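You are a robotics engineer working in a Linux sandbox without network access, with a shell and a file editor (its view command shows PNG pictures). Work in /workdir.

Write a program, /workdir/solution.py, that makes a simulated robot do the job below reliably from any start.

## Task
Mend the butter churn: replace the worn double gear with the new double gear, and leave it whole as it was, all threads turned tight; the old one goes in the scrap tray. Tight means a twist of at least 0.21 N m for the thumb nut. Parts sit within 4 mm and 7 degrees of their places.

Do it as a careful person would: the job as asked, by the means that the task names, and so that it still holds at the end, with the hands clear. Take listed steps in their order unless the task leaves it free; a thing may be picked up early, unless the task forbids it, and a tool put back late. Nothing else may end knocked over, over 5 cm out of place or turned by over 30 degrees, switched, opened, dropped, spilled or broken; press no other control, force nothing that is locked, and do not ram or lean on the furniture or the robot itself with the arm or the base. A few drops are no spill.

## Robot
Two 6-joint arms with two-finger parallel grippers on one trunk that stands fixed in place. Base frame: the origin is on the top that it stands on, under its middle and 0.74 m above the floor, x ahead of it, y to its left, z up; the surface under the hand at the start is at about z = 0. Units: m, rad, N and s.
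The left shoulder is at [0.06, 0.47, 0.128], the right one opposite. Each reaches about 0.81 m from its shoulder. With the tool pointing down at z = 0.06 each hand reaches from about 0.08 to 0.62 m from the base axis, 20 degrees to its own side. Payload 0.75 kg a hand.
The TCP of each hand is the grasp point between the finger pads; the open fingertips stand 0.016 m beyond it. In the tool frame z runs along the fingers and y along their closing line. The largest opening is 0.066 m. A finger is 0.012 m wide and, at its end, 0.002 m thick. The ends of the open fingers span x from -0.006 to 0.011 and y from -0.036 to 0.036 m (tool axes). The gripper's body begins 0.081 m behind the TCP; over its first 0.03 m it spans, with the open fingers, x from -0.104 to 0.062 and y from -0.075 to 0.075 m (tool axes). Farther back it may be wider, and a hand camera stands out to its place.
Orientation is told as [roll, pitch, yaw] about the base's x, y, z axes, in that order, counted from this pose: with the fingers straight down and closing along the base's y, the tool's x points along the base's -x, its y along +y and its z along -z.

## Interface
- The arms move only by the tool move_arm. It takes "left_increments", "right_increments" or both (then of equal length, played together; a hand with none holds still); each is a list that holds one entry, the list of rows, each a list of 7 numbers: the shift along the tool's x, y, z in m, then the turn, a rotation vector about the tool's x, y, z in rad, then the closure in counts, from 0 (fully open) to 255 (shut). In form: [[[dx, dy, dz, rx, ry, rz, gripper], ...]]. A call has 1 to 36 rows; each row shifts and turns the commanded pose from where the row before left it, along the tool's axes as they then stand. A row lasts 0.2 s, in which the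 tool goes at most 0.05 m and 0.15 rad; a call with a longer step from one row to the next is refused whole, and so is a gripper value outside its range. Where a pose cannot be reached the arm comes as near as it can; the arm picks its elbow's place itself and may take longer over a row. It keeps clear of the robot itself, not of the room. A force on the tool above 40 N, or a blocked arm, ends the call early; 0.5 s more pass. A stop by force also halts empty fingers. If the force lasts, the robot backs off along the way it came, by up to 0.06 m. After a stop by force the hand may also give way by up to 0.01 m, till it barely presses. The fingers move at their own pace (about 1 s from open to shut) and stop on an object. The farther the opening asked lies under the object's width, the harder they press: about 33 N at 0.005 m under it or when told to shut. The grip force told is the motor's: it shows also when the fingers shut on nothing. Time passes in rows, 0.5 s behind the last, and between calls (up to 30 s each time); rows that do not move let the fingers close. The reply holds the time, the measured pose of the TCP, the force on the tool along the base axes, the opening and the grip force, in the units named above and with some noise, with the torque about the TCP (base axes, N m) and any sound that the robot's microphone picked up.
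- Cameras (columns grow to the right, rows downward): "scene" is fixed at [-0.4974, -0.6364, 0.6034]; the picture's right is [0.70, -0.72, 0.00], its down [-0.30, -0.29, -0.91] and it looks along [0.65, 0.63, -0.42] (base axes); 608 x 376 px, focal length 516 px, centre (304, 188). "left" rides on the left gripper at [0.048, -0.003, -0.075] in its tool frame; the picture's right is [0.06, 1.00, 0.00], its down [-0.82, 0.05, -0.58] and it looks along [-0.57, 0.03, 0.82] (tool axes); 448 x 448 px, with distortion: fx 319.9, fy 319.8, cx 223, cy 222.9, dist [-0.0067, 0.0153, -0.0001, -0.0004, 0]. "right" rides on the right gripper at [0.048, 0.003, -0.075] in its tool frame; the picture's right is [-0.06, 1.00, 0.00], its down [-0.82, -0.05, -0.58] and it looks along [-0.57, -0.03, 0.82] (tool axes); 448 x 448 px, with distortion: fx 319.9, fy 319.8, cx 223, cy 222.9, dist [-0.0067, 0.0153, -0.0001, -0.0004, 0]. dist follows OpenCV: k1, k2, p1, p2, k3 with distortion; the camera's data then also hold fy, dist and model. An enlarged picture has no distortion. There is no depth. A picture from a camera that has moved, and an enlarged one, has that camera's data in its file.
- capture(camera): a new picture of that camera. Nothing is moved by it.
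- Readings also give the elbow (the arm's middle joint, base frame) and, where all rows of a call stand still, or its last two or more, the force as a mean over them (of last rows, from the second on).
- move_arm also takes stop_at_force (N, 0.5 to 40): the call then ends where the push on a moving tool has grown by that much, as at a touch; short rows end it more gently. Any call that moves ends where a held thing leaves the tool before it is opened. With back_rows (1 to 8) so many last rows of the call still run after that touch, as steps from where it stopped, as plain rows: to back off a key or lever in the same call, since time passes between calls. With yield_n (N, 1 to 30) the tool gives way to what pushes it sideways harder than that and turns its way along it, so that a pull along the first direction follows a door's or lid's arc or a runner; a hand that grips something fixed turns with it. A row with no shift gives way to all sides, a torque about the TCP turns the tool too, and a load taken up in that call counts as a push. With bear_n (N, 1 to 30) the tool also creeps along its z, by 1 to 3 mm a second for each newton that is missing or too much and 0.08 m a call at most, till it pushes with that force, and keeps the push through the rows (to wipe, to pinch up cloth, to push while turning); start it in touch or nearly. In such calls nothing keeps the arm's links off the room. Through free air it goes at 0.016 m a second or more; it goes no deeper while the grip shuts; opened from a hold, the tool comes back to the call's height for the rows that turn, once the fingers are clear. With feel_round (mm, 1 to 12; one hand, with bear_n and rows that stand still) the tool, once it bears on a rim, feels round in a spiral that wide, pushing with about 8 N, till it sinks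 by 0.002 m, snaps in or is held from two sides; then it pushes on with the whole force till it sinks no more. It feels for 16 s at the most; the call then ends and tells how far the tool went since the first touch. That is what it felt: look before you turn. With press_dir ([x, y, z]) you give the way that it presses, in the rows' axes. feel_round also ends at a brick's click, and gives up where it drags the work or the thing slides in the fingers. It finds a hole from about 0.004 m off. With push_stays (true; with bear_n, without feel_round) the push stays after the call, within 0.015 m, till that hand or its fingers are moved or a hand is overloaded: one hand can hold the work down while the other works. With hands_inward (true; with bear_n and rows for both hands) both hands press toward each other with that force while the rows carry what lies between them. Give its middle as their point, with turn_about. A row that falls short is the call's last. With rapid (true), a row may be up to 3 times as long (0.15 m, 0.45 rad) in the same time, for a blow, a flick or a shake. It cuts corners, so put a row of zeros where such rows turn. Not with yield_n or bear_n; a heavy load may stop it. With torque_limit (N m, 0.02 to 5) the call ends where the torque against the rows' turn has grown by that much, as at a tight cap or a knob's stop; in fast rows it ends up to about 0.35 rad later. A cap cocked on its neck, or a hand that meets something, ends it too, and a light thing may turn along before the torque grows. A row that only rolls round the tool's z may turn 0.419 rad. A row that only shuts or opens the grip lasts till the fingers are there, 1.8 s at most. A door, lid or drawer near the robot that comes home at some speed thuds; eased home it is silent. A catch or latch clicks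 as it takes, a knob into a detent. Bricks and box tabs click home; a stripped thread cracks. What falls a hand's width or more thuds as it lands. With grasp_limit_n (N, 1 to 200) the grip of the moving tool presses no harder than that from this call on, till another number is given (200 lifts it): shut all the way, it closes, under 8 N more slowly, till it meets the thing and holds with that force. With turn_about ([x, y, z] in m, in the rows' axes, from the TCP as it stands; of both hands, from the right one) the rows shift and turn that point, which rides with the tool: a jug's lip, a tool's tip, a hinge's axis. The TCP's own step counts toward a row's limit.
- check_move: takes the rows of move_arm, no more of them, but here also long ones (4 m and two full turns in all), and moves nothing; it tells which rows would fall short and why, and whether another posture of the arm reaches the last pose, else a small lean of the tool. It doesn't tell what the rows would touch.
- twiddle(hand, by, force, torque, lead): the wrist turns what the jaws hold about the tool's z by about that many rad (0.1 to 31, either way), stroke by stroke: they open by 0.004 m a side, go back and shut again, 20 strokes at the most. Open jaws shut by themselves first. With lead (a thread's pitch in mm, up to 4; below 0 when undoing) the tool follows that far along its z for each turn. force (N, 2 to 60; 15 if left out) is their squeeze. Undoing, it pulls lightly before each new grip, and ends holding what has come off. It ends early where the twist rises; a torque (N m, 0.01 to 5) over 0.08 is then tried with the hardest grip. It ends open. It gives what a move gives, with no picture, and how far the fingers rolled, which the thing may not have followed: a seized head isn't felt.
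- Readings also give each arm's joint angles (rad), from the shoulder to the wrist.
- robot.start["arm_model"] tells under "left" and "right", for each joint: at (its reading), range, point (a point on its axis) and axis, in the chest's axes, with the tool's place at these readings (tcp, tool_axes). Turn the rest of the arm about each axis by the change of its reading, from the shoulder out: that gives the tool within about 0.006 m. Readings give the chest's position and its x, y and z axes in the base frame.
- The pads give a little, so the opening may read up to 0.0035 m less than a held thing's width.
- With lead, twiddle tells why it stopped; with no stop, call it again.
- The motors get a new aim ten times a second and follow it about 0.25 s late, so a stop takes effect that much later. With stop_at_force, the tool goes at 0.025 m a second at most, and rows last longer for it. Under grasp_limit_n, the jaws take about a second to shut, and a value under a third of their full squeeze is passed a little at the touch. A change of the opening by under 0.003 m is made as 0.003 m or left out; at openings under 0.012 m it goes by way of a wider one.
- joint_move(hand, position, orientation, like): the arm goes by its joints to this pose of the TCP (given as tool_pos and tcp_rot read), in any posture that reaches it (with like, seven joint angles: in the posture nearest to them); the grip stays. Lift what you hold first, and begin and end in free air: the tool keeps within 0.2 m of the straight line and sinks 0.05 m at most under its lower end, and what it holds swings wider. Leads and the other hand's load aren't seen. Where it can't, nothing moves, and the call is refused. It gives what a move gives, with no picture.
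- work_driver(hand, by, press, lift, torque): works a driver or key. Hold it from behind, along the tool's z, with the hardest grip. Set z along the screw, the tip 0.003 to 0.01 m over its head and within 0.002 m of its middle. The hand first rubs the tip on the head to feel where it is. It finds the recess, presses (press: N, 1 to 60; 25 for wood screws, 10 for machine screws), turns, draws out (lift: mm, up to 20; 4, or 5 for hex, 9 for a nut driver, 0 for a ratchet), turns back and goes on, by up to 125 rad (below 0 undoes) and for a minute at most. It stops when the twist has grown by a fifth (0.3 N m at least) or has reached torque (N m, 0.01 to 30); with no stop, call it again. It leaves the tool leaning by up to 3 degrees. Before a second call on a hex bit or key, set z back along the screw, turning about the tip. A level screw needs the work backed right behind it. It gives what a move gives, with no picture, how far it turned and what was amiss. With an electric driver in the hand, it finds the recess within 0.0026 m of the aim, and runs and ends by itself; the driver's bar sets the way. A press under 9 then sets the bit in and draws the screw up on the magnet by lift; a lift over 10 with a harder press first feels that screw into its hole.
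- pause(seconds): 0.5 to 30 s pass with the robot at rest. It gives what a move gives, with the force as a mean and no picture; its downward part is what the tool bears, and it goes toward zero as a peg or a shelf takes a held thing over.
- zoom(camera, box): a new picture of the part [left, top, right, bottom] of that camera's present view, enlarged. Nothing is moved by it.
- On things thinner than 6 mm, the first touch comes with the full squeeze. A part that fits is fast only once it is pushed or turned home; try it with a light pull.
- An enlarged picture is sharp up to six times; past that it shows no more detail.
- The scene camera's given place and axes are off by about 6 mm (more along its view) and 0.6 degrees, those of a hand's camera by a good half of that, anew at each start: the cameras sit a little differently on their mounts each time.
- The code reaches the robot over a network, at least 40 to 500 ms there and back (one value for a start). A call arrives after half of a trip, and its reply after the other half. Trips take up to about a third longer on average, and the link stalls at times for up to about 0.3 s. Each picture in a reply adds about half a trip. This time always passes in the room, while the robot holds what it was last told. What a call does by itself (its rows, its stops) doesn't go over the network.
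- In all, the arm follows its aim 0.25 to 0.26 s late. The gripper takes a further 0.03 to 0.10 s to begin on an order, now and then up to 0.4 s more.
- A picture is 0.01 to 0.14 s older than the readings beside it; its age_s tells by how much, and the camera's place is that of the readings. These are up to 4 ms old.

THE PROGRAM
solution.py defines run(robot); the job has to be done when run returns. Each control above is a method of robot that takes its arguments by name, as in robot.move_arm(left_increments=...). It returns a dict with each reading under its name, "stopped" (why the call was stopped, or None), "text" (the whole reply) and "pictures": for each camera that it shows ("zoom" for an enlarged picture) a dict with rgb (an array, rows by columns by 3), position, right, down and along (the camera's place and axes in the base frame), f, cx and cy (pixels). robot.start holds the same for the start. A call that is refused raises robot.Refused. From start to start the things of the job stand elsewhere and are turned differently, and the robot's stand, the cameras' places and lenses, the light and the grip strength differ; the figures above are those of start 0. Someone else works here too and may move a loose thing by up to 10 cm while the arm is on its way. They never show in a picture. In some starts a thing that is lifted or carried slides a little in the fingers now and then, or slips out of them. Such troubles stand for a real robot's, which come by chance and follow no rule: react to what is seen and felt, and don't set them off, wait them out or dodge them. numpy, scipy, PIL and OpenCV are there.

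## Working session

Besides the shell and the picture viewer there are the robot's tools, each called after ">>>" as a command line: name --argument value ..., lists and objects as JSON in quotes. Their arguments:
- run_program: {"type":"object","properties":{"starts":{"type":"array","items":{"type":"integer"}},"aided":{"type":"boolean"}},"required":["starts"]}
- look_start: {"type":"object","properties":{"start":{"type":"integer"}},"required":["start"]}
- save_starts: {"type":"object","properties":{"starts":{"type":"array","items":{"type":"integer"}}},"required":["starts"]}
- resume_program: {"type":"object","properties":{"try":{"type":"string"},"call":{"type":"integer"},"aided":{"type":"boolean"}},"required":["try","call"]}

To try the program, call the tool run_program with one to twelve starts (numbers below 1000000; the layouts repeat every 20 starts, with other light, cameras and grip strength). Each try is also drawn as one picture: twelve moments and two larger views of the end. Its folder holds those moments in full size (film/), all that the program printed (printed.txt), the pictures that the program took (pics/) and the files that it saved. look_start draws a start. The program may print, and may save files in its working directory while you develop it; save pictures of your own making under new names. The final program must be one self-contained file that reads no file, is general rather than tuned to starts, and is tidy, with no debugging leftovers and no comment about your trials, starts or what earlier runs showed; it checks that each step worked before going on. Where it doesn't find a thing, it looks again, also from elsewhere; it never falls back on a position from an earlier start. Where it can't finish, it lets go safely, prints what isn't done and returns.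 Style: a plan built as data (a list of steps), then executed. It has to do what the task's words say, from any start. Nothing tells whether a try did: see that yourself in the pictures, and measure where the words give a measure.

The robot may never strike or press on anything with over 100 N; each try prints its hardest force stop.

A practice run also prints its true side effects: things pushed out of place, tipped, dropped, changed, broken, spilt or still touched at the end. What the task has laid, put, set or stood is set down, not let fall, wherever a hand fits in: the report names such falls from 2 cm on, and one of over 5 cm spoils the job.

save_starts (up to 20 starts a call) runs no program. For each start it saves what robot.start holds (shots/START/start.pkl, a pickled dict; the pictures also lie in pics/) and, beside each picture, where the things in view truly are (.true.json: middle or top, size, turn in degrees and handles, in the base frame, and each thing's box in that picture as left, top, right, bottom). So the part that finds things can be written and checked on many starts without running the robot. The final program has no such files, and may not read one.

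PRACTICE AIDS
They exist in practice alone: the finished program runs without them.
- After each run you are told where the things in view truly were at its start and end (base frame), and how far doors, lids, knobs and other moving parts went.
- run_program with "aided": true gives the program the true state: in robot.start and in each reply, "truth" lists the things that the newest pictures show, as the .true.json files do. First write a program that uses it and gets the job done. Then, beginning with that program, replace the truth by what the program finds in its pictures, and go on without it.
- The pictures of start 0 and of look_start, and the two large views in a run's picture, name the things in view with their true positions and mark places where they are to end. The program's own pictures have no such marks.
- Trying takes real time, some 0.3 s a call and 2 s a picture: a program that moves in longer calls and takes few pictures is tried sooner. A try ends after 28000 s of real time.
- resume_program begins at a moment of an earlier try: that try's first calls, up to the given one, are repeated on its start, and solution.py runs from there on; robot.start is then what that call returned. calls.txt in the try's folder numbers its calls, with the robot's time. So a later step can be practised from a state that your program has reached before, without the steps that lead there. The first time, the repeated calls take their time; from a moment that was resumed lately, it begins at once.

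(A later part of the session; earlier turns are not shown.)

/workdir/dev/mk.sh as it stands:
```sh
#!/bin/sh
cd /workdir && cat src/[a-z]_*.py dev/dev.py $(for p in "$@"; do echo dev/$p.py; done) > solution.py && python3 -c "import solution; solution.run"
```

```bash
cd /workdir; cat src/e_room.py src/f_senses.py
```

```text
# ---------------------------------------------------------------- the room

CELL = 10 * MM
TALLEST = 0.28   # what stands on the table unrecognised is taken to be as high as the leaflet,
STEEPEST = 2.8   # and to rise from its front edge as steeply
ROOMY = 25 * MM  # more clearance than this is of no further use


class Room:
    """A map of the table: where it has been seen to be bare, and where something else stands."""

    CORNER, SIZE = np.array([-.3, -.8, 0]), np.array([100, 160, 1])

    def __init__(self, hands):
        self.cells = self.CORNER + CELL * np.moveaxis(np.indices(self.SIZE), 0, -1)[:, :, 0]
        self.body = [(TRUNK, pose()), *((ARM_BASE, pose(hand.shoulder * [1, 1, 0])) for hand in hands)]
        self.bare = np.zeros(self.SIZE[:2], bool)
        self.table, self.strange = self.bare.copy(), self.bare.copy()

    @property
    def open(self):
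        return self.table & ~self.strange

    @property
    def inland(self):
        """How far each cell is from the table's edge."""
        return CELL * ndimage.distance_transform_edt(np.pad(self.table, 1))[1:-1, 1:-1]

    def index(self, P):
        """The row and column of the cell under each point."""
        return np.clip(((P - self.CORNER) / CELL).round().astype(int), 0, self.SIZE - 1)[..., :2]

    def at(self, layer, P):
        return layer[tuple(np.moveaxis(self.index(P), -1, 0))]

    def footprint(self, outlines, margin):
        mask = np.zeros(self.SIZE[:2], np.uint8)
        for P in outlines:
            fill(mask, self.index(P)[:, ::-1])
        return widened(mask > 0, margin)

    def chart(self, views, items):
        """Maps the table from pictures of it; items are the things on it that have been recognised."""
        self.bare[:] = False
        for view in views:
            pixels = view.project(self.cells.reshape(-1, 3))
            shown = view.shows(pixels)
            u, v = pixels[shown].round().astype(int).T
            self.bare.reshape(-1)[shown] |= view.bare[v, u]
        labels, _ = ndimage.label(self.bare)
        self.bare = labels == 1 + np.bincount(labels[labels > 0] - 1, minlength=1).argmax()
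        self.table = self.footprint([self.cells[self.bare]], 0)
        feet = [apply(T, shape.corners[shape.corners[:, 2] < .05]) for shape, T in items + self.body]
        self.bare |= self.footprint(feet, 3 * CELL) & self.table
        labels, _ = ndimage.label(ndimage.binary_opening(self.table & ~self.bare, np.ones((3, 3))))
        large = (labels > 0) & (np.bincount(labels.flat)[labels] * CELL ** 2 > .02)
        self.strange = ~widened(~widened(large, .08), .08)

    def obstacles(self, items):
        """Points on all that a hand could run into."""
        rise = ndimage.maximum_filter1d(STEEPEST * CELL * np.cumsum(self.strange, axis=0), 9, axis=1)
        top = np.minimum(rise, TALLEST) * self.strange
        foot = ndimage.minimum_filter(top, 3)
        walls = [self.cells[self.strange & (foot < z + .01) & (z < top + .01)] + z * UP
                 for z in np.arange(0, TALLEST + .01, .02)]
        return cKDTree(np.vstack([*walls, *(apply(T, shape.dots) for shape, T in items + self.body)]))

    def free(self, items):
        """How far each cell is from anything that isn't bare table."""
        feet = [apply(T, shape.corners[shape.corners[:, 2] < .06]) for shape, T in items + self.body]
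        return CELL * ndimage.distance_transform_edt(self.bare & ~self.strange & ~self.footprint(feet, 0))


def widened(mask, margin):
    return CELL * ndimage.distance_transform_edt(~mask) <= margin if mask.any() else mask


class Envelope:
    """Tells how far a hand, with what it holds, stays from the obstacles."""

    def __init__(self, hand, obstacles, opening, load=()):
        self.hand, self.obstacles = hand, obstacles
        fingers = [apply(T, np.vstack([shape.dots, shape.corners])) for shape, T in fingers_at(opening)]
        self.dots = np.vstack(fingers + [apply(T, shape.dots) for shape, T in load])

    def of_balls(self, P, radius=0.):
        return min(ROOMY, self.obstacles.query(P, distance_upper_bound=ROOMY + radius)[0].min() - radius)

    def of_tool(self, T):
        near = self.obstacles.data[self.obstacles.query_ball_point(apply(T, GRIPPER.middle), GRIPPER.radius + ROOMY)]
        body = min(GRIPPER.distance(apply(inv(T), near)), apply(T, GRIPPER.corners)[:, 2].min())
        return min(body - 5 * MM, self.of_balls(apply(T, self.dots)))

    def of_arm(self, q):
        """The clearance of the hand and of the links that lead to it."""
        _, joints, _ = self.hand.chain.links(q + self.hand.bias[:6])
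        links = np.vstack([np.linspace(joints[a], joints[b], 10) for a, b in ((1, 2), (2, 4), (4, 5))])
        links = links[length(links - self.hand.shoulder) > .15]
        return min(self.of_tool(self.hand.forward(q)), self.of_balls(links, .04))

# ---------------------------------------------------------------- knowing where things are

SEEN, KNOWN = .55, .67   # the share of its edges that has to show of a thing in its place, and of one that is sought
SLACK = dict(loose=np.r_[4 * MM, 4 * MM, 2 * MM, .7 * DEG, .7 * DEG, 3 * DEG],
             seated=np.r_[1 * MM, 1 * MM, 1 * MM, .7 * DEG, .7 * DEG, 3 * DEG],
             lying=np.r_[6 * MM, 6 * MM, 6 * MM, 2 * DEG, 2 * DEG, 4 * DEG],
             held=(2 * MM, 1.5 * DEG), churn=(4 * MM, 1 * DEG), wide=(6 * MM, 4 * DEG), unknown=(15 * MM, 5 * DEG))
SURVEY = [(.16, 10), (.2, 45), (.32, 50), (.32, 80), (.16, 75), (.18, 115)]   # distance and bearing from the shoulder
SIGHTINGS = [(.26, 0, 0), (.24, 70, 0), (.24, -70, .03), (.24, 0, .12)]   # distance, turn and lean for calibrating
LEDGES = (178 * MM, 142 * MM, 22 * MM)   # the heights of the churn's faces on which a part can come to lie
HIGH = .36


class Scene:
    """Keeps track of the things, finds them in pictures and moves the hands about between them."""

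    def __init__(self, robot):
        self.hands = [Hand(robot, side) for side in ('left', 'right')]
        self.things = things_of_the_job()
        self.churn, self.tray = self.things['churn'], self.things['scrap tray']
        self.room = Room(self.hands)
        self.busy = None

    def group(self, thing):
        return [other for other in self.things.values() if other.on is thing] + [thing]

    def items(self, but=()):
        """Shape and pose of all things whose place is known."""
        unknown = [member for thing in self.things.values() if thing.place is None for member in self.group(thing)]
        return [thing.item for thing in self.things.values() if thing not in [*but, *unknown]]

    def on_ledge(self, spot, but):
        return any(member.shape.distance(apply(inv(member.T), spot - MM * UP)) < 0
                   for member in self.group(self.churn) if member is not but)

    def below(self, part):
        """The spot on the churn or on the table that is under a part."""
        spots = [np.r_[part.middle[:2], z] for z in (*LEDGES, 0) if z < part.middle[2] or not z]
        return next(spot for spot in spots if not spot[2] or self.on_ledge(spot, part))

    def over_seat(self, part, T):
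        """Tells whether a part in that pose is on its pin, its shaft or its studs."""
        off = inv(self.churn.T @ part.seat) @ T
        return length(off[:2, 3]) < 5 * MM and -6 * MM < off[2, 3] < part.free and tilt_of(off) < 10 * DEG

    # -- getting about

    def envelope(self, hand, but=()):
        load = self.group(hand)[:-1]
        return Envelope(hand, self.room.obstacles(self.items([*but, *load])), hand.opening,
                        [(part.shape, part.place) for part in load])

    def high_posture(self, hand, distance, angle):
        inward = -np.sign(hand.shoulder[1])
        return hand.posture(pose(hand.shoulder * [1, 1, 0]) @ yawed(inward * angle * DEG)
                            @ pose([distance, 0, HIGH], FINGERS_DOWN))

    def travel(self, hand, q):
        """Brings a hand to a posture by the lowest way that is clear, with the other hand out of the way."""
        if q is None:
            raise Failed(f'the {hand.side} hand does not reach')
        if self.busy not in (None, hand):
            self.rest()
        self.busy, envelope = hand, self.envelope(hand)
        heights, routes = [*np.arange(max(hand.T[2, 3], hand.forward(q)[2, 3]), HIGH, .025), HIGH], []
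        for height, (up, across, down) in ((z, route) for z in heights for route in hand.routes(q, z)):
            routes.append((min(map(envelope.of_arm, across)) - .01 * height, up + across + down))
            if routes[-1][0] > .75 * ROOMY:
                break
        if not hand.follow(max(routes, key=lambda pair: pair[0])[1]):
            raise Failed(f'the {hand.side} hand was stopped on its way')

    def rest(self):
        if self.busy:
            self.travel(self.busy, self.high_posture(self.busy, .2, 0))
        self.busy = None

    def look_at(self, hand, point, distance, turn=0., lean=0., past=()):
        """A picture of a point, taken past the given items, or None where the hand gets no such picture."""
        envelope = self.envelope(hand)
        for q in hand.vantages(point, distance, turn, lean):
            eye = apply(hand.forward(q), hand.mount[:3, 3])
            if envelope.of_arm(q) > 15 * MM and not hidden(eye, point[None], past).any():
                self.travel(hand, q)
                return hand.look()
        return None

    def other(self, hand):
        return self.hands[hand is self.hands[0]]

    def nearest(self, point):
        return sorted(self.hands, key=lambda hand: length(hand.shoulder - point))

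    def survey(self, hands):
        """Pictures of the whole table, taken as they are asked for."""
        for hand, place in product(hands, SURVEY):
            self.travel(hand, self.high_posture(hand, *place))
            yield hand.look()

    # -- seeing

    def parted(self, view, thing):
        """A thing with all that is on it, as a rigid group, and all else that may hide it."""
        group = self.group(thing)
        return ([(member.shape, pose() if member is thing else member.place) for member in group],
                self.items(but=group) + view.fingers)

    def see(self, view, thing):
        """Tells whether a thing is about where it is thought to be, and if so notes just where."""
        rigid, others = self.parted(view, thing)
        kind = ('churn' if thing is self.churn else 'loose' if thing.on is None
                else 'held' if thing.on in self.hands else 'seated')
        guess = righted(thing.T, rigid[0][0].middle) if thing.upright and kind != 'held' else thing.T
        found = match(view, rigid, guess, others, SLACK[kind], (3, 2, 1, .7))
        if found.score < .75:
            turns = np.arange(4) * thing.period / 4 if 0 < thing.period < 1 else [0]
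            guesses = [guess @ yawed(turn) for turn in turns]
            if kind == 'held':
                pads, line = apply(thing.on.T, PADS), thing.on.T[:3, 1]
                guesses += [nudged(guess, np.r_[0, 0, 0, line * swing * DEG], pads) for swing in range(-28, 29, 8)]
            again = search(view, rigid, guesses, others, 30, SLACK['wide'])
            found = again if again.score > found.score + .1 else found
        if found.score > SEEN:
            thing.put(found.T, thing.on)
        return found.score > SEEN

    def recognise_churn(self, view, spot, yaws):
        """The best fit of the churn near a spot on the table, turned by about one of these yaws or the other way."""
        rigid, others = self.parted(view, self.churn)
        plain = [item for item in rigid if item[0] in (PLATE, BRIDGE, NUT, CRANK)]
        guesses = [pose(spot + z * UP) @ yawed(yaw) for yaw in yaws for z in (-.012, .012)]
        rough = search(view, plain, guesses, others, 40, SLACK['unknown'], tries=4).T
        fits = [match(view, rigid, rough @ yawed(yaw), others, (4 * MM, 2 * DEG), (3, 2, 1, .7)) for yaw in (0, np.pi)]
        return max(fits, key=lambda fit: fit.score)

    def recognise(self, view, thing, spot):
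        """The best fit of a thing that lies near a spot, in whatever way."""
        if thing is self.churn:
            return self.recognise_churn(view, spot, np.arange(0, np.pi, 10 * DEG))
        rigid, others = self.parted(view, thing)
        twins = [other.middle for other in self.things.values()
                 if other is not thing and other.shape.tint == thing.shape.tint == 'brass']
        fits = [Match(pose())]
        for poses in thing.ways_to_lie():
            guesses = [pose(spot + z * UP) @ T for T in poses for z in (-.006, 0, .006)]
            fit = search(view, rigid, guesses, others, 40, SLACK['lying'], tries=5)
            lies_there = abs(apply(fit.T, thing.shape.corners)[:, 2].min() - spot[2]) < 12 * MM
            alone = all(length(apply(fit.T, thing.shape.middle) - twin) > 20 * MM for twin in twins)
            if fit.count > 20 and lies_there and alone:
                fits.append(fit)
        return max(fits, key=lambda fit: (fit.score > KNOWN, fit.evidence))

    # -- searching

    def mark_of(self, thing):
        """The shape by which a thing is picked out from afar."""
        return PLATE if thing is self.churn else thing.shape

    def telltales(self, view, thing):
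        """Where a picture shows the thing's tint, or else sharp edges, that nothing known accounts for."""
        tint, known = self.mark_of(thing).tint, self.items(but=self.group(thing))
        if tint and not isinstance(thing, Part):
            return view.tints[tint], ~view.cover(view.fingers, 2)
        if tint:
            alike = [item for item in known if item[0].tint == tint or item[0] is CRANK]
            return view.tints[tint] & ~view.cover(alike, 6), ~view.tints[tint] & ~view.cover(alike + view.fingers, 6)
        pixels = np.moveaxis(np.indices(view.rgb.shape[:2])[::-1], 0, -1)
        table = self.room.at(ndimage.binary_erosion(self.room.open), view.at_height(pixels, 0))
        table = table.reshape(pixels.shape[:2]) & ~view.cover(known + self.room.body + view.fingers, 7)
        edged = ndimage.binary_opening(filled(table & (view.roughness > .04)), np.ones((11, 11)))
        return edged, table & (view.roughness < .025)

    def spots(self, views, thing):
        """Places where pictures show what may be the thing, each with its picture, the likeliest first."""
        shape, loose, found = self.mark_of(thing), isinstance(thing, Part), []
        area, rise = ConvexHull(shape.corners[:, :2]).volume, shape.middle[2]
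        for view in views:
            for pixel, size, ringed in blobs(*self.telltales(view, thing)):
                for z in (*LEDGES, 0) if loose else (0,):
                    spot, right, down = view.at_height(pixel + [[0, 0], [1, 0], [0, 1]], z + rise) - rise * UP
                    if z and self.on_ledge(spot, thing):
                        break
                share = size * length(np.cross(right - spot, down - spot)) / area
                on_table = not loose or self.room.at(self.room.open, spot)
                if .2 < share < 6 and on_table and length(self.nearest(spot)[0].shoulder - spot) < .65:
                    found.append((abs(np.log(share)) + 4 * (1 - ringed) + 3 * length(spot - view.eye), spot, view))
        return [entry[1:] for entry in sorted(found, key=lambda entry: entry[0])]

    def leads(self, thing, views):
        """Spots where a thing may be: as the pictures show, where it last was, round there, and anywhere."""
        yield from (spot for spot, _ in self.spots(views, thing)[:4])
        loose, hands, nearby = isinstance(thing, Part), self.hands, ()
        if thing.place is not None:
            last = self.below(thing) if loose else thing.middle * [1, 1, 0]
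            seat = apply(self.churn.T, thing.seat[:3, 3]) if loose else last
            if loose and length((seat - last)[:2]) < .06:
                yield seat + 6 * MM * UP
            yield last
            hands = self.nearest(last)
            nearby = (self.look_at(hand, last, .33, turn * DEG) for hand in hands for turn in (0, 100, -100)
                      if length(hand.shoulder - last) < .7)
        for view in filter(None, chain(nearby, self.survey(hands))):
            yield from (spot for spot, _ in self.spots([view], thing)[:2])
        if loose:
            for turn in np.arange(8) * np.pi / 4:
                yield apply(self.churn.T, np.array([82 * np.cos(turn), 58 * np.sin(turn), 22]) * MM)
                yield apply(self.churn.T, np.array([40 * np.cos(turn), 40 * np.sin(turn), 142]) * MM)
            yield from (apply(self.tray.T, [x, 0, 0]) for x in (-.02, .02))

    def look_closely(self, thing, spot, turn):
        """Tells whether a thing is at a spot, and if so notes how it lies."""
        shape = self.mark_of(thing)
        distance = .11 + .7 * length(np.ptp(shape.corners[:, :2], axis=0))
        views = (self.look_at(hand, spot + shape.middle[2] * UP, distance, turn, past=self.items(but=self.group(thing)))
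                 for hand in self.nearest(spot))
        for view in islice(filter(None, views), 1):
            if spot[2] > 0:
                self.see(view, self.churn)
            closer = [other for other, _ in self.spots([view], thing) if length(other - spot) < .05]
            for fit in (self.recognise(view, thing, there) for there in [*closer[:1], spot]):
                if fit.score > KNOWN:
                    thing.put(fit.T, self.churn if isinstance(thing, Part) and self.over_seat(thing, fit.T) else None)
                    return True
        return False

    def find(self, thing, views=()):
        """Follows all leads, each from two sides at most, till the thing is found."""
        thing.missing, tried = True, []
        for spot in self.leads(thing, views):
            visits = sum(length(spot - other) < .02 for other in tried)
            tried.append(spot)
            if visits < 2 and self.look_closely(thing, spot, visits * 80 * DEG):
                thing.missing = False
                return
        raise Lost(f'the {thing.name} is not to be found')

    def check(self, hand, part):
        """Looks at a part and at what it is on, and tells whether both are in place. What isn't is searched for."""
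        view = hand.look()
        for thing in filter(None, (part.on, part)):
            if not self.see(view, thing):
                self.find(thing)
                return False
        return True

    # -- first look

    def look_round(self):
        """Finds the things, maps the table and learns how the arms and cameras differ from their readings."""
        views = list(self.survey(self.hands))
        for hand in self.hands:
            own = [view for view in views if view.hand is hand]
            hand.find_balance(own)
            if not any(hand.find_mount(view) for view in own[::-1]):
                raise Failed(f'the {hand.side} camera does not show its fingers')
        views = [view.hand.place(view) for view in views]
        self.find_churn(views)
        self.room.chart(views, self.items())
        views = [view.hand.place(view) for view in views + self.calibrate()]
        self.room.chart(views, self.items())
        self.find(self.tray, views)
        self.room.chart(views, self.items())
        self.find(self.things['new gear'], views)
        self.room.chart(views, self.items())

    def find_churn(self, views):
        """Finds the churn without going near it, for the readings are still rough."""
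        again = (entry for view in self.survey(self.hands) for entry in self.spots([view], self.churn))
        for spot, view in chain(self.spots(views, self.churn), again):
            found = self.recognise(view, self.churn, spot)
            if found.score > KNOWN:
                return self.churn.put(levelled(found.T), None)
        raise Failed('the churn is not to be found')

    def calibrate(self):
        """Lets each hand look at the churn from several sides, and returns the pictures."""
        calibration, views = Calibration(self.hands, PLATE.middle), []
        for hand in self.nearest(self.churn.T[:3, 3]):
            count = 0
            for distance, turn, lean in SIGHTINGS * 2:
                view = self.look_at(hand, apply(self.churn.T, .16 * UP), distance, turn * DEG, lean)
                if view is None:
                    continue
                views.append(view)
                here, yaws = self.churn.T[:3, 3] * [1, 1, 0], yaw_of(self.churn.T) + np.array([-6, 0, 6]) * DEG
                spots = [here] + [spot for spot, _ in self.spots([view], self.churn) if length(spot - here) < .12]
                fits = (self.recognise_churn(view, spot, yaws) for spot in spots)
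                found = next((fit for fit in fits if fit.score > KNOWN), None)
                if found:
                    self.churn.put(levelled(calibration.add(view, found)), None)
                    count += 1
                if count == len(SIGHTINGS):
                    break
            if count < 2:
                raise Failed(f'the {hand.side} camera does not make out the churn')
        return views
```

```bash
cd /workdir; cat src/g_choices.py src/h_job.py src/i_plan.py
```

```text
# ---------------------------------------------------------------- choosing hands, grips and places

EDGE_ZONE = .2   # where there is room, parts are kept this far from the table's edge, most of all those that roll


class Planner(Scene):
    """Chooses how to take a part and where to leave it. Nothing is moved by this."""

    def __init__(self, robot):
        super().__init__(robot)
        self.reserved, self.blocked = {}, []

    def judge(self, hand, part, places):
        """A function that gives, for a grip on the part, the best of these places: its merit, clearance and pose.

        The merit is the arm's clearance, less a little for stretch and roll, and more where the way was blocked before.
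        """
        seated = self.over_seat(part, places[0])
        obstacles = self.room.obstacles(self.items([part, *(self.group(self.churn) if seated else ())]))
        stroke = .9 if seated and part.shape is NUT else 0

        def rate(grip, T):
            tool = T @ grip.T
            q, above = map(hand.posture, (tool, backed(tool, max(part.hover(grip), seated * (part.free + 5 * MM)))))
            if q is None or above is None or abs(q[5]) > 2.7 - stroke:
                return -np.inf, -np.inf, T
            postures = [q + [0, 0, 0, 0, 0, roll] for roll in {-stroke, 0, stroke}]
            postures += [] if grip.proper else [above, *hand.ascent(above, TALLEST)]
            clearance = min(map(Envelope(hand, obstacles, grip.opening).of_arm, postures))
            setbacks = sum(other is hand and length(gap(tool, goal) * [1, 1, 1, .1, .1, .1]) < .03
                           for other, goal in self.blocked)
            strain = .03 * length(tool[:2, 3] - hand.shoulder[:2]) + .001 * abs(q[5])
            return clearance - strain - .02 * setbacks, clearance, T

        return lambda grip: max((rate(grip, T) for T in places), key=lambda rating: rating[0])

    def gets_at(self, hand, part, place, room=6 * MM):
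        judge = self.judge(hand, part, [place])
        return any(judge(grip)[1] > room for grip in part.grips)

    def handy(self, part):
        """Tells whether a part is seated, or stands on the table where it can be taken in a proper grip."""
        return part.on is self.churn or (part.upright and part.T[2, 3] < 12 * MM
                                         and any(self.gets_at(hand, part, part.T, 2 * MM) for hand in self.hands))

    def choose_grip(self, part, goals=(), hands=()):
        """The hand and grip that suit the part's place best and, if any does, one of the goals too.

        For a part that is not handy, it is the grip in which it can be set down most nearly upright.
        """
        if part.on in self.hands:
            return part.on, part.grip_of(part.on)
        options, grips = [], part.grips if self.handy(part) else list(part.pinches())
        for hand in hands or self.hands:
            here, there = self.judge(hand, part, [part.T]), self.judge(hand, part, goals or [part.T])
            for grip in grips:
                merit, clearance, _ = here(grip)
                if grip.proper and merit > -np.inf:
                    options.append((merit + max(there(grip)[0], -1), hand, grip))
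                elif clearance > 0:
                    options.append((merit - .04 * tilt_of(part.set_down(grip)) - (clearance < 4 * MM), hand, grip))
        if not options:
            raise Failed(f'the {part.name} is out of reach')
        return max(options, key=lambda option: option[0])[1:]

    def choose_goal(self, hand, part, grip, goals):
        merit, _, goal = self.judge(hand, part, goals)(grip)
        return goal if grip.fit_for_use and merit > -np.inf else None

    def free_place(self, hand, part, grip, takers=()):
        """A pose on the bare table at which this hand can leave the part and the takers can get at it."""
        items = self.items(but=[part]) + [(other.shape, T) for other, T in self.reserved.items() if other is not part]
        free, cells, lying = self.room.free(items), self.room.cells, part.set_down(grip)
        envelope = Envelope(hand, self.room.obstacles(items), grip.opening, [(part.shape, inv(grip.T))])
        spans = np.array([length(cells - taker.shoulder * [1, 1, 0]) for taker in {hand, *takers}])
        brink = np.maximum(0, EDGE_ZONE - self.room.inland) * (2 if part.period < np.pi else .5)
        cost = spans.max(0) + .5 * length(cells - self.churn.T[:3, 3]) + brink
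        turns = np.array([0, 1, -1, 2, -2, 3, -3, 4, -4, 5, -5, 6]) * 30 * DEG

        def fitting(spot, margin):
            for turn in turns + bearing(spot - hand.shoulder):
                goal = pose(spot) @ yawed(turn) @ lying
                if (self.room.at(free, apply(goal, part.shape.dots)).min() > margin
                        and envelope.of_tool(goal @ grip.T) > .7 * margin):
                    yield goal

        def workable(goal, margin):
            tool = goal @ grip.T
            q, back, up = map(hand.posture, (tool, backed(tool, part.hover(grip)), raised(tool, .08)))
            return (q is not None and back is not None and up is not None and abs(q[5]) < 2.6
                    and all(envelope.of_arm(above) > .7 * margin for above in [back, *hand.ascent(q, HIGH)])
                    and all(self.gets_at(taker, part, goal) for taker in takers))

        for margin in (22 * MM, 12 * MM) if grip.proper else (50 * MM, 22 * MM, 12 * MM):
            usable = (free > margin + 10 * MM) & (spans.min(0) > .195) & (spans.max(0) < .56)
            for spot in cells[usable][np.argsort(cost[usable])]:
                for goal in islice(fitting(spot, margin), 2):
                    if workable(goal, margin):
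                        return goal
        return None

# ---------------------------------------------------------------- handling the parts

TRIES = 4
TRAY_FLOOR = 4 * MM
SPARE = ('cap', 'crank', 'collar', 'first nut', 'second nut', 'new gear')   # may be cleared away, in this order
PITCH, THREAD = 1.25 * MM, 7 * MM   # of the nuts, and how far they rise till they are off
TWISTS = (.3, .3, .27, .24)         # N m, asked for in turn in case the fingers slip
ROLL = 2.85                         # how far the wrist is rolled either way


class Job(Planner):
    """The steps of the job, and the handling that they are made of."""

    # -- taking

    def reach_for(self, part, goals=(), hands=()):
        """Puts the open fingers of a hand round the part, and returns that hand."""
        for _ in range(TRIES):
            hand, grip = self.choose_grip(part, goals, hands)
            part.grip, hover = grip, part.hover(grip)
            hand.set_opening(grip.opening)
            self.travel(hand, hand.posture(backed(part.T @ grip.T, hover)))
            if self.check(hand, part):
                tool = part.T @ grip.T
                hand.go(backed(tool, hover - 8 * MM), step=.01)
                if hand.go(tool, step=.005, stop_at_force=10):
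                    hand.settle(tool, 1 * MM)
                    return hand
                self.blocked.append((hand, tool))
                hand.go(backed(tool, hover), step=.01)
        raise Failed(f'the fingers do not get round the {part.name}')

    def lift(self, hand, part, height):
        """Shuts the fingers on a part and draws it out by that much."""
        on, start = part.on, hand.T
        hand.grip(0, grasp_limit_n=200)
        if abs(hand.opening - part.grip.width) < 2.5 * MM:
            part.put(part.T, hand)
            part.place[1, 3] -= apply(part.place @ part.grip.T, PADS)[1]
            hand.hold = hand.opening
            if hand.go(backed(hand.T, height), step=.005, stop_at_force=15):
                return
            hand.go(start, step=.005, stop_at_force=5, touching=True)
        self.let_go(hand, part, on)
        raise Failed(f'the {part.name} does not come away')

    def take(self, part, goals=(), hands=()):
        """Lifts a part off the table or the churn, and returns the hand that has it."""
        if part.on not in self.hands:
            hand = self.reach_for(part, goals, hands)
            clear = 15 * MM if part.grip.proper else part.hover(part.grip)
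            self.lift(hand, part, part.free if part.on is self.churn else clear)
        return part.on

    def fetch(self, part, target, goals):
        """Gets a part into a hand that reaches a goal on the target, by way of the table if need be.

        The goals are poses in the target's frame. Returns the hand and its goal.
        """
        for _ in range(2 * TRIES):
            places = [target.T @ goal for goal in goals]
            hand, grip = self.choose_grip(part, places)
            place = self.choose_goal(hand, part, grip, places)
            if place is None:
                takers = [self.other(hand)] if grip.fit_for_use else []
                self.make_room(hand, part, grip, takers)
                self.park(self.take(part, hands=[hand]), part, takers)
            elif part.on is not hand:
                self.take(part, places)
            else:
                return hand, inv(target.T) @ place
        raise Failed(f'no hand can bring the {part.name} to its place')

    # -- putting down

    def bring(self, hand, part, goal, height):
        """Carries a part to that height over a goal, or as near as the arm gets."""
        q = hand.posture(goal @ inv(part.place))
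        self.travel(hand, q if q is None else hand.ascent(q, hand.forward(q)[2, 3] + height)[-1])

    def glance(self, hand, part, target):
        """Looks at the part in the hand and at its target, and tells whether that is in its place."""
        view = hand.look()
        self.see(view, part)
        there = self.see(view, target)
        if there and target is self.churn and part.follows:
            self.see(view, self.things[part.follows])
        return there

    def offer(self, part, target, goals, height):
        """Brings a part, well held, to that height over one of its goals. Returns the hand and that goal."""
        for _ in range(TRIES):
            hand, goal = self.fetch(part, target, goals)
            self.bring(hand, part, target.T @ goal, height)
            if not self.glance(hand, part, target):
                self.find(target)
            elif part.grip_of(hand).fit_for_use:
                return hand, goal
        raise Failed(f'the {part.name} is not brought to the {target.name}')

    def touch_down(self, hand, part, goal):
        """Lowers the part till it stands, and tells whether that was at the height of the goal."""
        if hand.go(raised(goal, 15 * MM) @ inv(part.place), step=.008):
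            for _ in range(2):
                hand.go(raised(goal, -12 * MM) @ inv(part.place), step=.002, stop_at_force=4, touching=True)
                if -9 * MM < part.T[2, 3] - goal[2, 3] < 5 * MM:
                    return True
        hand.go(raised(goal, .04) @ inv(part.place), step=.01)
        return False

    def let_go(self, hand, part, on):
        """Opens the fingers, draws back from the part and makes sure where it has stayed."""
        grip = part.grip_of(hand)
        part.put(part.T, on)
        hand.grip(grip.opening)
        hand.go(backed(hand.T, part.hover(grip)), step=.01)
        if part.upright:
            self.check(hand, part)
        else:
            self.find(part)

    def make_room(self, hand, part, grip, takers=()):
        """A free place for the part; where there is none, the other hand first clears parts over to its side."""
        other = self.other(hand)
        goal = self.free_place(hand, part, grip, takers)
        for spare in [self.things[name] for name in SPARE]:
            if (goal is None and spare.on is None and spare is not part and part.on is not hand
                    and length((spare.middle - hand.shoulder)[:2]) < .58 and self.gets_at(other, spare, spare.T)):
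                self.park(self.take(spare, hands=[other]), spare)
                goal = self.free_place(hand, part, grip, takers)
        if goal is None:
            raise Failed(f'there is no room on the table for the {part.name}')
        return goal

    def park(self, hand, part, takers=()):
        goal = self.make_room(hand, part, part.grip_of(hand), takers)
        self.bring(hand, part, goal, .04)
        self.see(hand.look(), part)
        if not self.touch_down(hand, part, goal):
            self.room.bare &= length(self.room.cells - goal[:3, 3]) > .03
            raise Failed(f'the {part.name} found no level place on the table')
        self.let_go(hand, part, None)

    # -- fitting

    def seat_of(self, part):
        """The pose in the churn in which a part belongs, turned to mesh with the one that it follows."""
        lead = self.things.get(part.follows)
        return part.seat @ yawed(part.ratio * wrapped(yaw_of(lead.place), lead.period) if lead else 0)

    def insert(self, part, short=0.):
        """Slides a part down onto its pin, shaft or studs, to within short of its seat, and keeps hold of it."""
        seat = self.seat_of(part)
        turns = np.arange(0, 2 * np.pi, part.period or 30 * DEG) if part.period < np.pi else [0]
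        hand, goal = self.offer(part, self.churn, [seat @ yawed(turn) for turn in turns], part.free + 5 * MM)
        turn = inv(seat) @ goal

        def tool(height):
            return self.churn.T @ raised(self.seat_of(part), height) @ turn @ inv(part.place)

        def still_high():
            return (inv(self.churn.T @ part.seat) @ part.T)[2, 3]

        hand.go(tool(part.free), step=.005)
        for _ in range(TRIES):
            hand.go(tool(part.snug + 3.5 * MM), step=.005, stop_at_force=10)
            self.glance(hand, part, self.churn)
            hand.settle(tool(part.snug + 3 * MM), .5 * MM)
            hand.go(tool(part.snug + 1.5 * MM), step=.003)
            for wiggle in range(4):
                hand.go(tool(short - 6 * MM), step=.003, stop_at_force=5, touching=True)
                if still_high() < short + 2.5 * MM:
                    return hand
                if wiggle < 3:
                    hand.wiggle((1.5 + wiggle) * MM, part.play)
            hand.go(raised(hand.T, part.free - still_high()), step=.005)
        raise Failed(f'the {part.name} does not go on')

    def check_seated(self, part):
        off = inv(part.seat) @ part.place
        if part.on is not self.churn or length(off[:3, 3]) > 2.5 * MM or tilt_of(off) > 5 * DEG:
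            raise Failed(f'the {part.name} is not in its seat')

    def in_tray(self, part):
        return part.on not in self.hands and TRAY.distance(apply(inv(self.tray.T), part.middle - 10 * MM * UP)) < 0

    # -- threads

    @staticmethod
    def lift_of(nut):
        return nut.place[2, 3] - nut.seat[2, 3]

    def roll_range(self, hand):
        """How far the wrist can roll either way without coming near the trunk."""
        envelope = self.envelope(hand, self.group(self.churn))
        least = min(10 * MM, envelope.of_tool(hand.T) - 2 * MM)
        ends = []
        for way in (-1, 1):
            roll = hand.q[5]
            while way * roll < ROLL and envelope.of_tool(hand.forward(np.r_[hand.q[:5], roll + way * .15])) > least:
                roll = np.clip(roll + way * .15, -ROLL, ROLL)
            ends.append(roll)
        if ends[1] - ends[0] < .6:
            raise Failed(f'the {hand.side} hand has no room to turn')
        return ends

    def regrip(self, hand, nut, roll, squeeze):
        """Opens, rolls the wrist to that angle, looks at the nut and takes it again."""
        hand.grip(nut.grip.opening)
        hand.send(hand.roll(roll - hand.q[5]))
        view = hand.look()
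        if self.see(view, self.churn):
            self.see(view, nut)
        grip = nut.grips[0].T
        hand.settle(nut.T @ yawed(yaw_of(hand.T @ inv(nut.T @ grip))) @ grip, .8 * MM)
        hand.grip(0, grasp_limit_n=squeeze)
        if abs(hand.opening - nut.grip.width) > 3 * MM:
            self.let_go(hand, nut, self.churn)
            raise Failed(f'the {nut.name} is not between the fingers')

    def turn(self, hand, nut, roll, **how):
        """Turns the nut by rolling the wrist to that angle; returns the turn and whether nothing stopped it."""
        start, height = hand.q[5], self.lift_of(nut)

        def rise(angle):
            return np.clip(height - angle * PITCH / (2 * np.pi), 0, THREAD) - height

        done = hand.send(hand.roll(roll - start, rise(roll - start)), **how)
        nut.place = raised(nut.place, rise(hand.q[5] - start))
        return hand.q[5] - start, done

    # -- the steps

    def reserve_room(self, name):
        part = self.things[name]
        hand, grip = self.choose_grip(part)
        self.reserved[part] = self.make_room(hand, part, grip)

    def lay_aside(self, name):
        part = self.things[name]
        for _ in range(TRIES):
            if part.on is None and self.handy(part):
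                self.reserved.pop(part, None)
                return
            self.reserve_room(name)
            self.park(self.take(part), part)
        raise Failed(f'the {name} does not stand free')

    def unscrew(self, name):
        nut = self.things[name]
        if nut.on is self.churn:
            self.reserve_room(name)
            hand = self.reach_for(nut)
            low, high = self.roll_range(hand)
            left = ((THREAD - self.lift_of(nut)) / PITCH + .6) * 2 * np.pi
            while left > 0:
                self.regrip(hand, nut, high, 200)
                turned, ran_free = self.turn(hand, nut, low)
                left += turned
                if not ran_free and turned > -.5:
                    self.let_go(hand, nut, self.churn)
                    raise Failed(f'the {name} does not turn')
            self.lift(hand, nut, nut.free - THREAD)
        self.lay_aside(name)

    def scrap(self, name):
        part = self.things[name]
        if not self.in_tray(part):
            goals = [pose(TRAY_FLOOR * UP) @ yawed(k * np.pi / 4) for k in range(8)]
            hand, goal = self.offer(part, self.tray, goals, .07)
            if self.touch_down(hand, part, levelled(self.tray.T) @ goal):
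                self.let_go(hand, part, self.tray)
        if not self.in_tray(part):
            raise Failed(f'the {name} is not in the tray')

    def fit(self, name):
        part = self.things[name]
        self.let_go(self.insert(part), part, self.churn)
        self.check_seated(part)

    def screw_on(self, name):
        nut = self.things[name]
        if nut.on is self.churn:
            hand = self.reach_for(nut)
        else:
            hand = self.insert(nut, short=THREAD)
            nut.put(nut.T, self.churn)
            hand.grip(nut.grip.opening)
        low, high = self.roll_range(hand)
        left = (THREAD / PITCH + 4) * 2 * np.pi
        while left > 0:
            self.regrip(hand, nut, low, 12)
            turned, ran_free = self.turn(hand, nut, high, torque_limit=.1)
            left -= max(turned, 1)
            if not ran_free:
                self.regrip(hand, nut, (low + high) / 2, 200)
                if any(hand.twist(torque, PITCH) for torque in TWISTS):
                    break
        self.let_go(hand, nut, self.churn)
        self.check_seated(nut)
        if left <= 0:
            raise Failed(f'the {name} does not get tight')

    # -- when something has gone wrong

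    def carried(self):
        return [part for part in self.things.values() if part.on in self.hands]

    def write_off_drops(self):
        for part in self.carried():
            hand = part.on
            if not hand.hold:
                part.put(pose(self.below(part)) @ part.shape.laid(part.T[:3, :3]), None)
                part.missing = True
                hand.grip(part.grip.opening)

    def take_stock(self):
        """Sets down what the hands carry, and finds whatever has gone astray."""
        self.write_off_drops()
        for part in self.carried():
            self.park(part.on, part)
        for thing in self.things.values():
            if thing.missing:
                self.find(thing)

    def withdraw(self):
        """Lowers what is still carried onto whatever is under it, lets go and takes the hands away."""
        self.write_off_drops()
        for part in self.carried():
            hand = part.on
            self.busy = hand
            hand.go(raised(hand.T, -part.middle[2]), step=.005, stop_at_force=5, touching=True)
            part.put(part.T, None)
            hand.grip(part.grip.opening)
        self.rest()

# ---------------------------------------------------------------- the plan

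PLAN = [
    ('look_round',),
    ('reserve_room', 'bridge'),
    ('lay_aside', 'cap'),
    ('lay_aside', 'crank'),
    ('lay_aside', 'collar'),
    ('unscrew', 'first nut'),
    ('unscrew', 'second nut'),
    ('lay_aside', 'bridge'),
    ('lay_aside', 'crank gear'),
    ('scrap', 'worn gear'),
    ('fit', 'new gear'),
    ('fit', 'crank gear'),
    ('fit', 'bridge'),
    ('screw_on', 'second nut'),
    ('screw_on', 'first nut'),
    ('fit', 'collar'),
    ('fit', 'crank'),
    ('fit', 'cap'),
    ('rest',),
]
ATTEMPTS = 8


def carry_out(job, action, *names):
    """Does one step, beginning it anew where something goes wrong. Tells whether it is done."""
    for _ in range(ATTEMPTS):
        try:
            job.take_stock()
            getattr(job, action)(*names)
            return True
        except Failed as trouble:
            print(f'{" ".join([action, *names])}: {trouble}')
            if isinstance(trouble, Lost):
                break
    return False


def run(robot):
    job = Job(robot)
    for k, step in enumerate(PLAN):
        if not carry_out(job, *step):
            print('Not done:', '; '.join(' '.join(step) for step in PLAN[k:]))
            for last_resort in (job.take_stock, job.withdraw):
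                with suppress(Failed):
                    last_resort()
            return
```

```bash
cd /workdir; cat dev/p0.py; cat dev/dev.py; cat dev/drop.py; cat dev/show.sh; sh dev/mk.sh p0; wc -l solution.py
```

```text
# ================================================================ DEV
import pickle, time, os, sys, traceback
from copy import copy
from PIL import Image
np.set_printoptions(precision=2, suppress=True, linewidth=200)
LOG, MOVES, DEV = [], [], dict(step='', job=None)
def dump(): pickle.dump(LOG, open('log.pkl', 'wb')); pickle.dump(MOVES, open('moves.pkl', 'wb'))
def notes(r): return [l for l in r['text'].split('\n') if not l.startswith(('left_', 'right_', 'chest', 'clock', 'truth')) and 'joints allow' not in l]
def truth(r, name): return [x for x in r.get('truth', []) if x['name'] == name]
def mmdeg(d): return np.r_[d[:3] * 1e3, np.degrees(d[3:])]
def caller(k=2):
    f = sys._getframe(k); names = []
    while f and len(names) < 3 and f.f_code.co_name not in ('carry_out', 'run2'):
        if not f.f_code.co_name.startswith(('_', '<')) and f.f_code.co_name not in ('follow',): names.append(f.f_code.co_name)
        f = f.f_back
    return '<'.join(names)
_send = Hand.send
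def _logged(self, rows, **how):
    e = dict(side=self.side, q0=self.q.copy(), aim=self.aim.copy(), sag=self.sag.copy(), rows=np.array(rows), how=how, bias=self.bias.copy(), who=caller(), step=DEV['step'])
    try: ok = _send(self, rows, **how)
    except Failed:
        print('    LOST #%d' % self.robot._n, self.T[:3, 3] * 1e3, self.opening, notes(self.reply)); raise
    r = self.reply
    e.update(q=self.q.copy(), ok=ok, t=r['clock'], F=self.reading('contact_force'), M=self.reading('moment'), w=self.opening); MOVES.append(e)
    miss = mmdeg(gap(self.T, DEV.pop('goal'))) if 'goal' in DEV else ''
    n = ' | '.join(x[:110] for x in notes(r) if not x.startswith('stops so far')).replace('the force on the tool changed by as much as was asked; the commanded pose now lie', 'F')
    print('    %s #%d t%.0f %s p' % (self.side[0], self.robot._n, r['clock'], e['who']), self.T[:3, 3] * 1e3, 'r%.2f' % self.q[5], 'miss', miss, 'F', e['F'], 'Mz %.2f w%.1f' % (e['M'][2], self.opening * 1e3), n)
    return ok
Hand.send = _logged
_twist = Hand.twist
def _tw(self, *a):
    g = self.reading('grip_force'); ok = _twist(self, *a); print('    TWIST', a[0], ok, 'grip', g, notes(self.reply), 'yaws', [x['yaw'] for n in ('thumb nut', 'gear bridge') for x in truth(self.reply, n)]); return ok
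Hand.twist = _tw
_follow = Hand.follow
def _f(self, path, *a, **k):
    DEV['goal'] = self.forward(path[-1]); return _follow(self, path, *a, **k)
Hand.follow = _f
def state(job):
    nm = lambda on: None if on is None else getattr(on, 'name', None) or on.side
    return dict(v=2, hands=[{k: copy(getattr(h, k)) for k in ('bias', 'mount', 'balance', 'aim', 'sag', 'closure', 'q', 'opening', 'hold')} for h in job.hands],
                extra={n: (t.missing, (t.grip.T, t.grip.width, t.grip.proper) if isinstance(t, Part) else None) for n, t in job.things.items()},
                things={n: (nm(t.on), copy(t.place)) for n, t in job.things.items()}, room={k: getattr(job.room, k).copy() for k in ('bare', 'table', 'strange')}, busy=nm(job.busy), reserved={p.name: T.copy() for p, T in job.reserved.items()})
def restore(job, s, pose_too=False):
    if 'v' not in s:
        s['v'] = 1
        for k in ('bias', 'aim', 'sag', 'q'): s['hands'][0][k][5] *= -1
    if s['v'] == 1:
        s['v'] = 2; sh = pose([.6e-3, 0, 0])
        for d in s['hands']: d['mount'] = sh @ d['mount']; d['bias'][6] -= .6e-3
        for n, (on, place) in s['things'].items():
            if on in ('left', 'right'): s['things'][n] = (on, sh @ place)
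    for n, (missing, g) in s.get('extra', {}).items():
        job.things[n].missing = missing
        if g: job.things[n].grip = Grip(*g)
    by = lambda n: None if n is None else job.things.get(n) or job.hands[n == 'right']
    for h, d in zip(job.hands, s['hands']):
        for k, v in d.items():
            if pose_too or k not in ('q', 'opening'): setattr(h, k, copy(v))
    for n, (on, place) in s['things'].items():
        job.things[n].on, job.things[n].place = by(on), copy(place)
    for k, v in s.get('room', {}).items(): setattr(job.room, k, v.copy())
    job.busy = by(s['busy']); job.reserved = {by(n): T for n, T in s.get('reserved', {}).items()}
_call = Hand.call
def _c(self, control, **a):
    r = _call(self, control, **a)
    if control == 'capture': DEV['truth'] = r.get('truth', [])
    return r
Hand.call = _c
_look = Hand.look
def _l(self):
    v = _look(self); v.no = len(LOG); s = state(DEV['job']); s.pop('room')
    LOG.append(dict(tag=DEV['step'], who=caller(), side=self.side, rgb=v.rgb, T=v.T, focal=v.focal, centre=v.centre, lens=v.lens, fingers=[T for _, T in v.fingers], q=v.q, state=s, fits=[], call=self.robot._n, truth=DEV.get('truth')))
    return v
Hand.look = _l
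_see = Scene.see
def _s(self, view, thing):
    before = thing.T.copy(); DEV['fits'] = []; ok = _see(self, view, thing)
    print('  see[%d]' % view.no, thing.name, ok, ' '.join('%.2f/%d' % (m.score, m.count) for m in DEV['fits']), 'change', mmdeg(gap(thing.T, before, PLATE.middle if thing is self.churn else (0, 0, 0))),
          *(('place', mmdeg(gap(thing.place, getattr(thing, 'seat', np.eye(4))))) if thing.on is self.churn else ('tilt %.1f z %.1f' % (tilt_of(thing.T) / DEG, thing.T[2, 3] * 1e3),)))
    LOG[view.no]['fits'].append((thing.name, thing.T.copy(), ok)); return ok
Scene.see = _s
_match, _search = match, search
def match(*a, **k):
    m = _match(*a, **k)
    if not DEV.get('in'): DEV.setdefault('fits', []).append(m)
    return m
def search(*a, **k):
    DEV['in'] = True; m = _search(*a, **k); DEV['in'] = False; DEV.setdefault('fits', []).append(m); return m
_rec = Scene.recognise
_recc = Scene.recognise_churn
Scene.recognise_churn = lambda self, view, spot, yaws: _r(self, view, self.churn, spot, yaws)
def _r(self, view, thing, spot, yaws=None):
    if thing is self.churn and yaws is None: return _rec(self, view, thing, spot)
    DEV['fits'] = []; f = _rec(self, view, thing, spot) if yaws is None else _recc(self, view, spot, yaws)
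    print('  recognise[%d]' % view.no, thing.name, spot * 1e3, ' '.join('%.2f/%d' % (m.score, m.count) for m in DEV['fits']), f.T[:3, 3] * 1e3, 'yaw %.1f tilt %.1f' % (yaw_of(f.T) / DEG, tilt_of(f.T) / DEG))
    LOG[view.no]['fits'].append((thing.name, f.T.copy(), f.score > KNOWN)); return f
Scene.recognise = _r
def draw(view, items, others=(), scale=1):
    im = cv2.resize(view.rgb, None, fx=scale, fy=scale, interpolation=cv2.INTER_CUBIC)
    for k, it in enumerate(items):
        P, _ = view.edges([it], [x for j, x in enumerate(items) if j != k] + list(others), 3.0)
        for u, v in (view.project(P) + .5) * scale - .5:
            cv2.circle(im, (int(round(u * 16)), int(round(v * 16))), 8, [(0, 255, 0), (0, 255, 255), (255, 0, 255), (0, 0, 255), (255, 255, 0)][k % 5], -1, cv2.LINE_AA, 4)
    return im
_Job_init = Job.__init__
def _ji(self, robot):
    _Job_init(self, robot); DEV['job'] = self
    if RESUME:
        restore(self, pickle.load(open(RESUME, 'rb')))
Job.__init__ = _ji
_carry = carry_out
def carry_out(job, *step):
    DEV['step'] = ' '.join(step); t = time.time(); c = time.process_time(); n = job.hands[0].robot._n
    pickle.dump(state(job), open('state_%04d.pkl' % n, 'wb'))
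    print('==', DEV['step'], 'from call', n)
    ok = _carry(job, *step); print('   done', ok, 'real %.0f cpu %.0f' % (time.time() - t, time.process_time() - c))
    if step[0] == 'look_round': print('bias', *[np.r_[np.degrees(h.bias[:6]), mmdeg(h.bias[6:])] for h in job.hands], *[(n, t.T[:3, 3] * 1e3, round(yaw_of(t.T) / DEG)) for n, t in job.things.items() if t.on is None and t.place is not None], sep='\n   ')
    pickle.dump(state(job), open('state_%04d.pkl' % job.hands[0].robot._n, 'wb')); dump(); return ok
RESUME = None
_run = run
class Tee:
    def __init__(s, f): s.f = f
    def write(s, x): s.f.write(x); s.f.flush()
    def flush(s): pass
def run(robot):
    sys.stdout = Tee(open('out.txt', 'w'))
    if RESUME: robot.start = dict(robot.start, pictures=pickle.load(open(os.path.dirname(RESUME) + '/start.pkl', 'rb'))['pictures'])
    pickle.dump(dict(robot.start), open('start.pkl', 'wb'))
    try: _run(robot)
    except Exception: traceback.print_exc(file=sys.stdout); raise
    finally:
        dump(); sys.stdout = sys.__stdout__
        print(''.join(l for l in open('out.txt') if not l.startswith((' ', '==', 'bias')))[-900:])

# ---- drop tests: let parts fall in various ways, and recover them
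def drop(self, name, how, seed, height=.1):
    part = self.things[name]; rng = np.random.default_rng(seed)
    if DEV.get('dropped') != (name, how, seed):
        DEV['dropped'] = (name, how, seed)
        hand = self.take(part)
        if how == 'churn':
            T = hand.T.copy(); a = rng.uniform(0, 6.28); T[:3, 3] = apply(self.churn.T, [.05 * np.cos(a), .04 * np.sin(a), .27])
            q = hand.posture(T)
            if q is None:
                T[:3, :3] = spin(bearing(T[:3, 3] - hand.shoulder) * UP) @ FINGERS_DOWN; q = hand.posture(T)
            self.travel(hand, q)
        else:
            goal = self.free_place(hand, part, replace(part.grip_of(hand), proper=False))
            self.bring(hand, part, goal, height)
            env = self.envelope(hand)
            for k in range(200):
                T = raised(hand.T, rng.uniform(-.04, .03)) @ pose(R=spin([rng.uniform(-.2, .2), rng.choice([-1, 1]) * how * DEG, 0]))
                T = pose(T[:3, 3], spin(rng.uniform(-2, 2) * UP) @ T[:3, :3])
                q = hand.posture(T)
                if q is not None and env.of_arm(q) > .02: self.travel(hand, q); break
        hand.grip(hand.opening + (.004 if seed % 2 else .02)); hand.send([hand.still()] * 8)
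        print('DROP', name, how, 'from', (part.middle * 1e3).round())
        raise Failed('dropped')
    self.lay_aside(name)
Job.drop = drop
_find = Scene.find
def _fi(self, thing, views=()):
    n = len(LOG); _find(self, thing, views)
    print('FOUND', thing.name, 'after', len(LOG) - n, 'pictures at', (thing.middle * 1e3).round(), 'tilt %.0f' % (tilt_of(thing.T) / DEG), getattr(thing.on, 'name', None), 'view', len(LOG) - 1)
Scene.find = _fi
def carry_out(job, action, *names):
    if names and names[0] in DEV.get('gone', []): return True
    DEV['step'] = ' '.join(map(str, (action, *names))); t = time.time(); n = job.hands[0].robot._n
    pickle.dump(state(job), open('state_%04d.pkl' % n, 'wb')); print('==', DEV['step'], 'from call', n); ok = False
    for _ in range(ATTEMPTS):
        try:
            job.take_stock(); getattr(job, action)(*names); ok = True; break
        except Failed as trouble:
            print(DEV['step'] + ':', trouble)
            if 'not to be found' in str(trouble):
                for t_ in job.things.values():
                    if t_.missing: t_.missing = False; t_.put(pose([-.3, 0, -.7]), None); DEV.setdefault('gone', []).append(t_.name)
                ok = True; break
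    print('   done', ok, 'real %.0f' % (time.time() - t)); pickle.dump(state(job), open('state_%04d.pkl' % job.hands[0].robot._n, 'wb')); dump(); return ok
#!/bin/sh
# show.sh run from to
sed -n "/== $2/,/== ${3:-NONE}/p" runs/$1/out.txt | sed 's/  */ /g; s/\[ /[/g; s/ \]/]/g; s/stopped in row \([0-9]*\) ([a-z]* hand): the force on the tool changed.*/STOP\1/; s/<insert<fit//; s/<insert<screw_on//; s/<screw_on//' | cut -c1-${W:-190}
2065 solution.py
```

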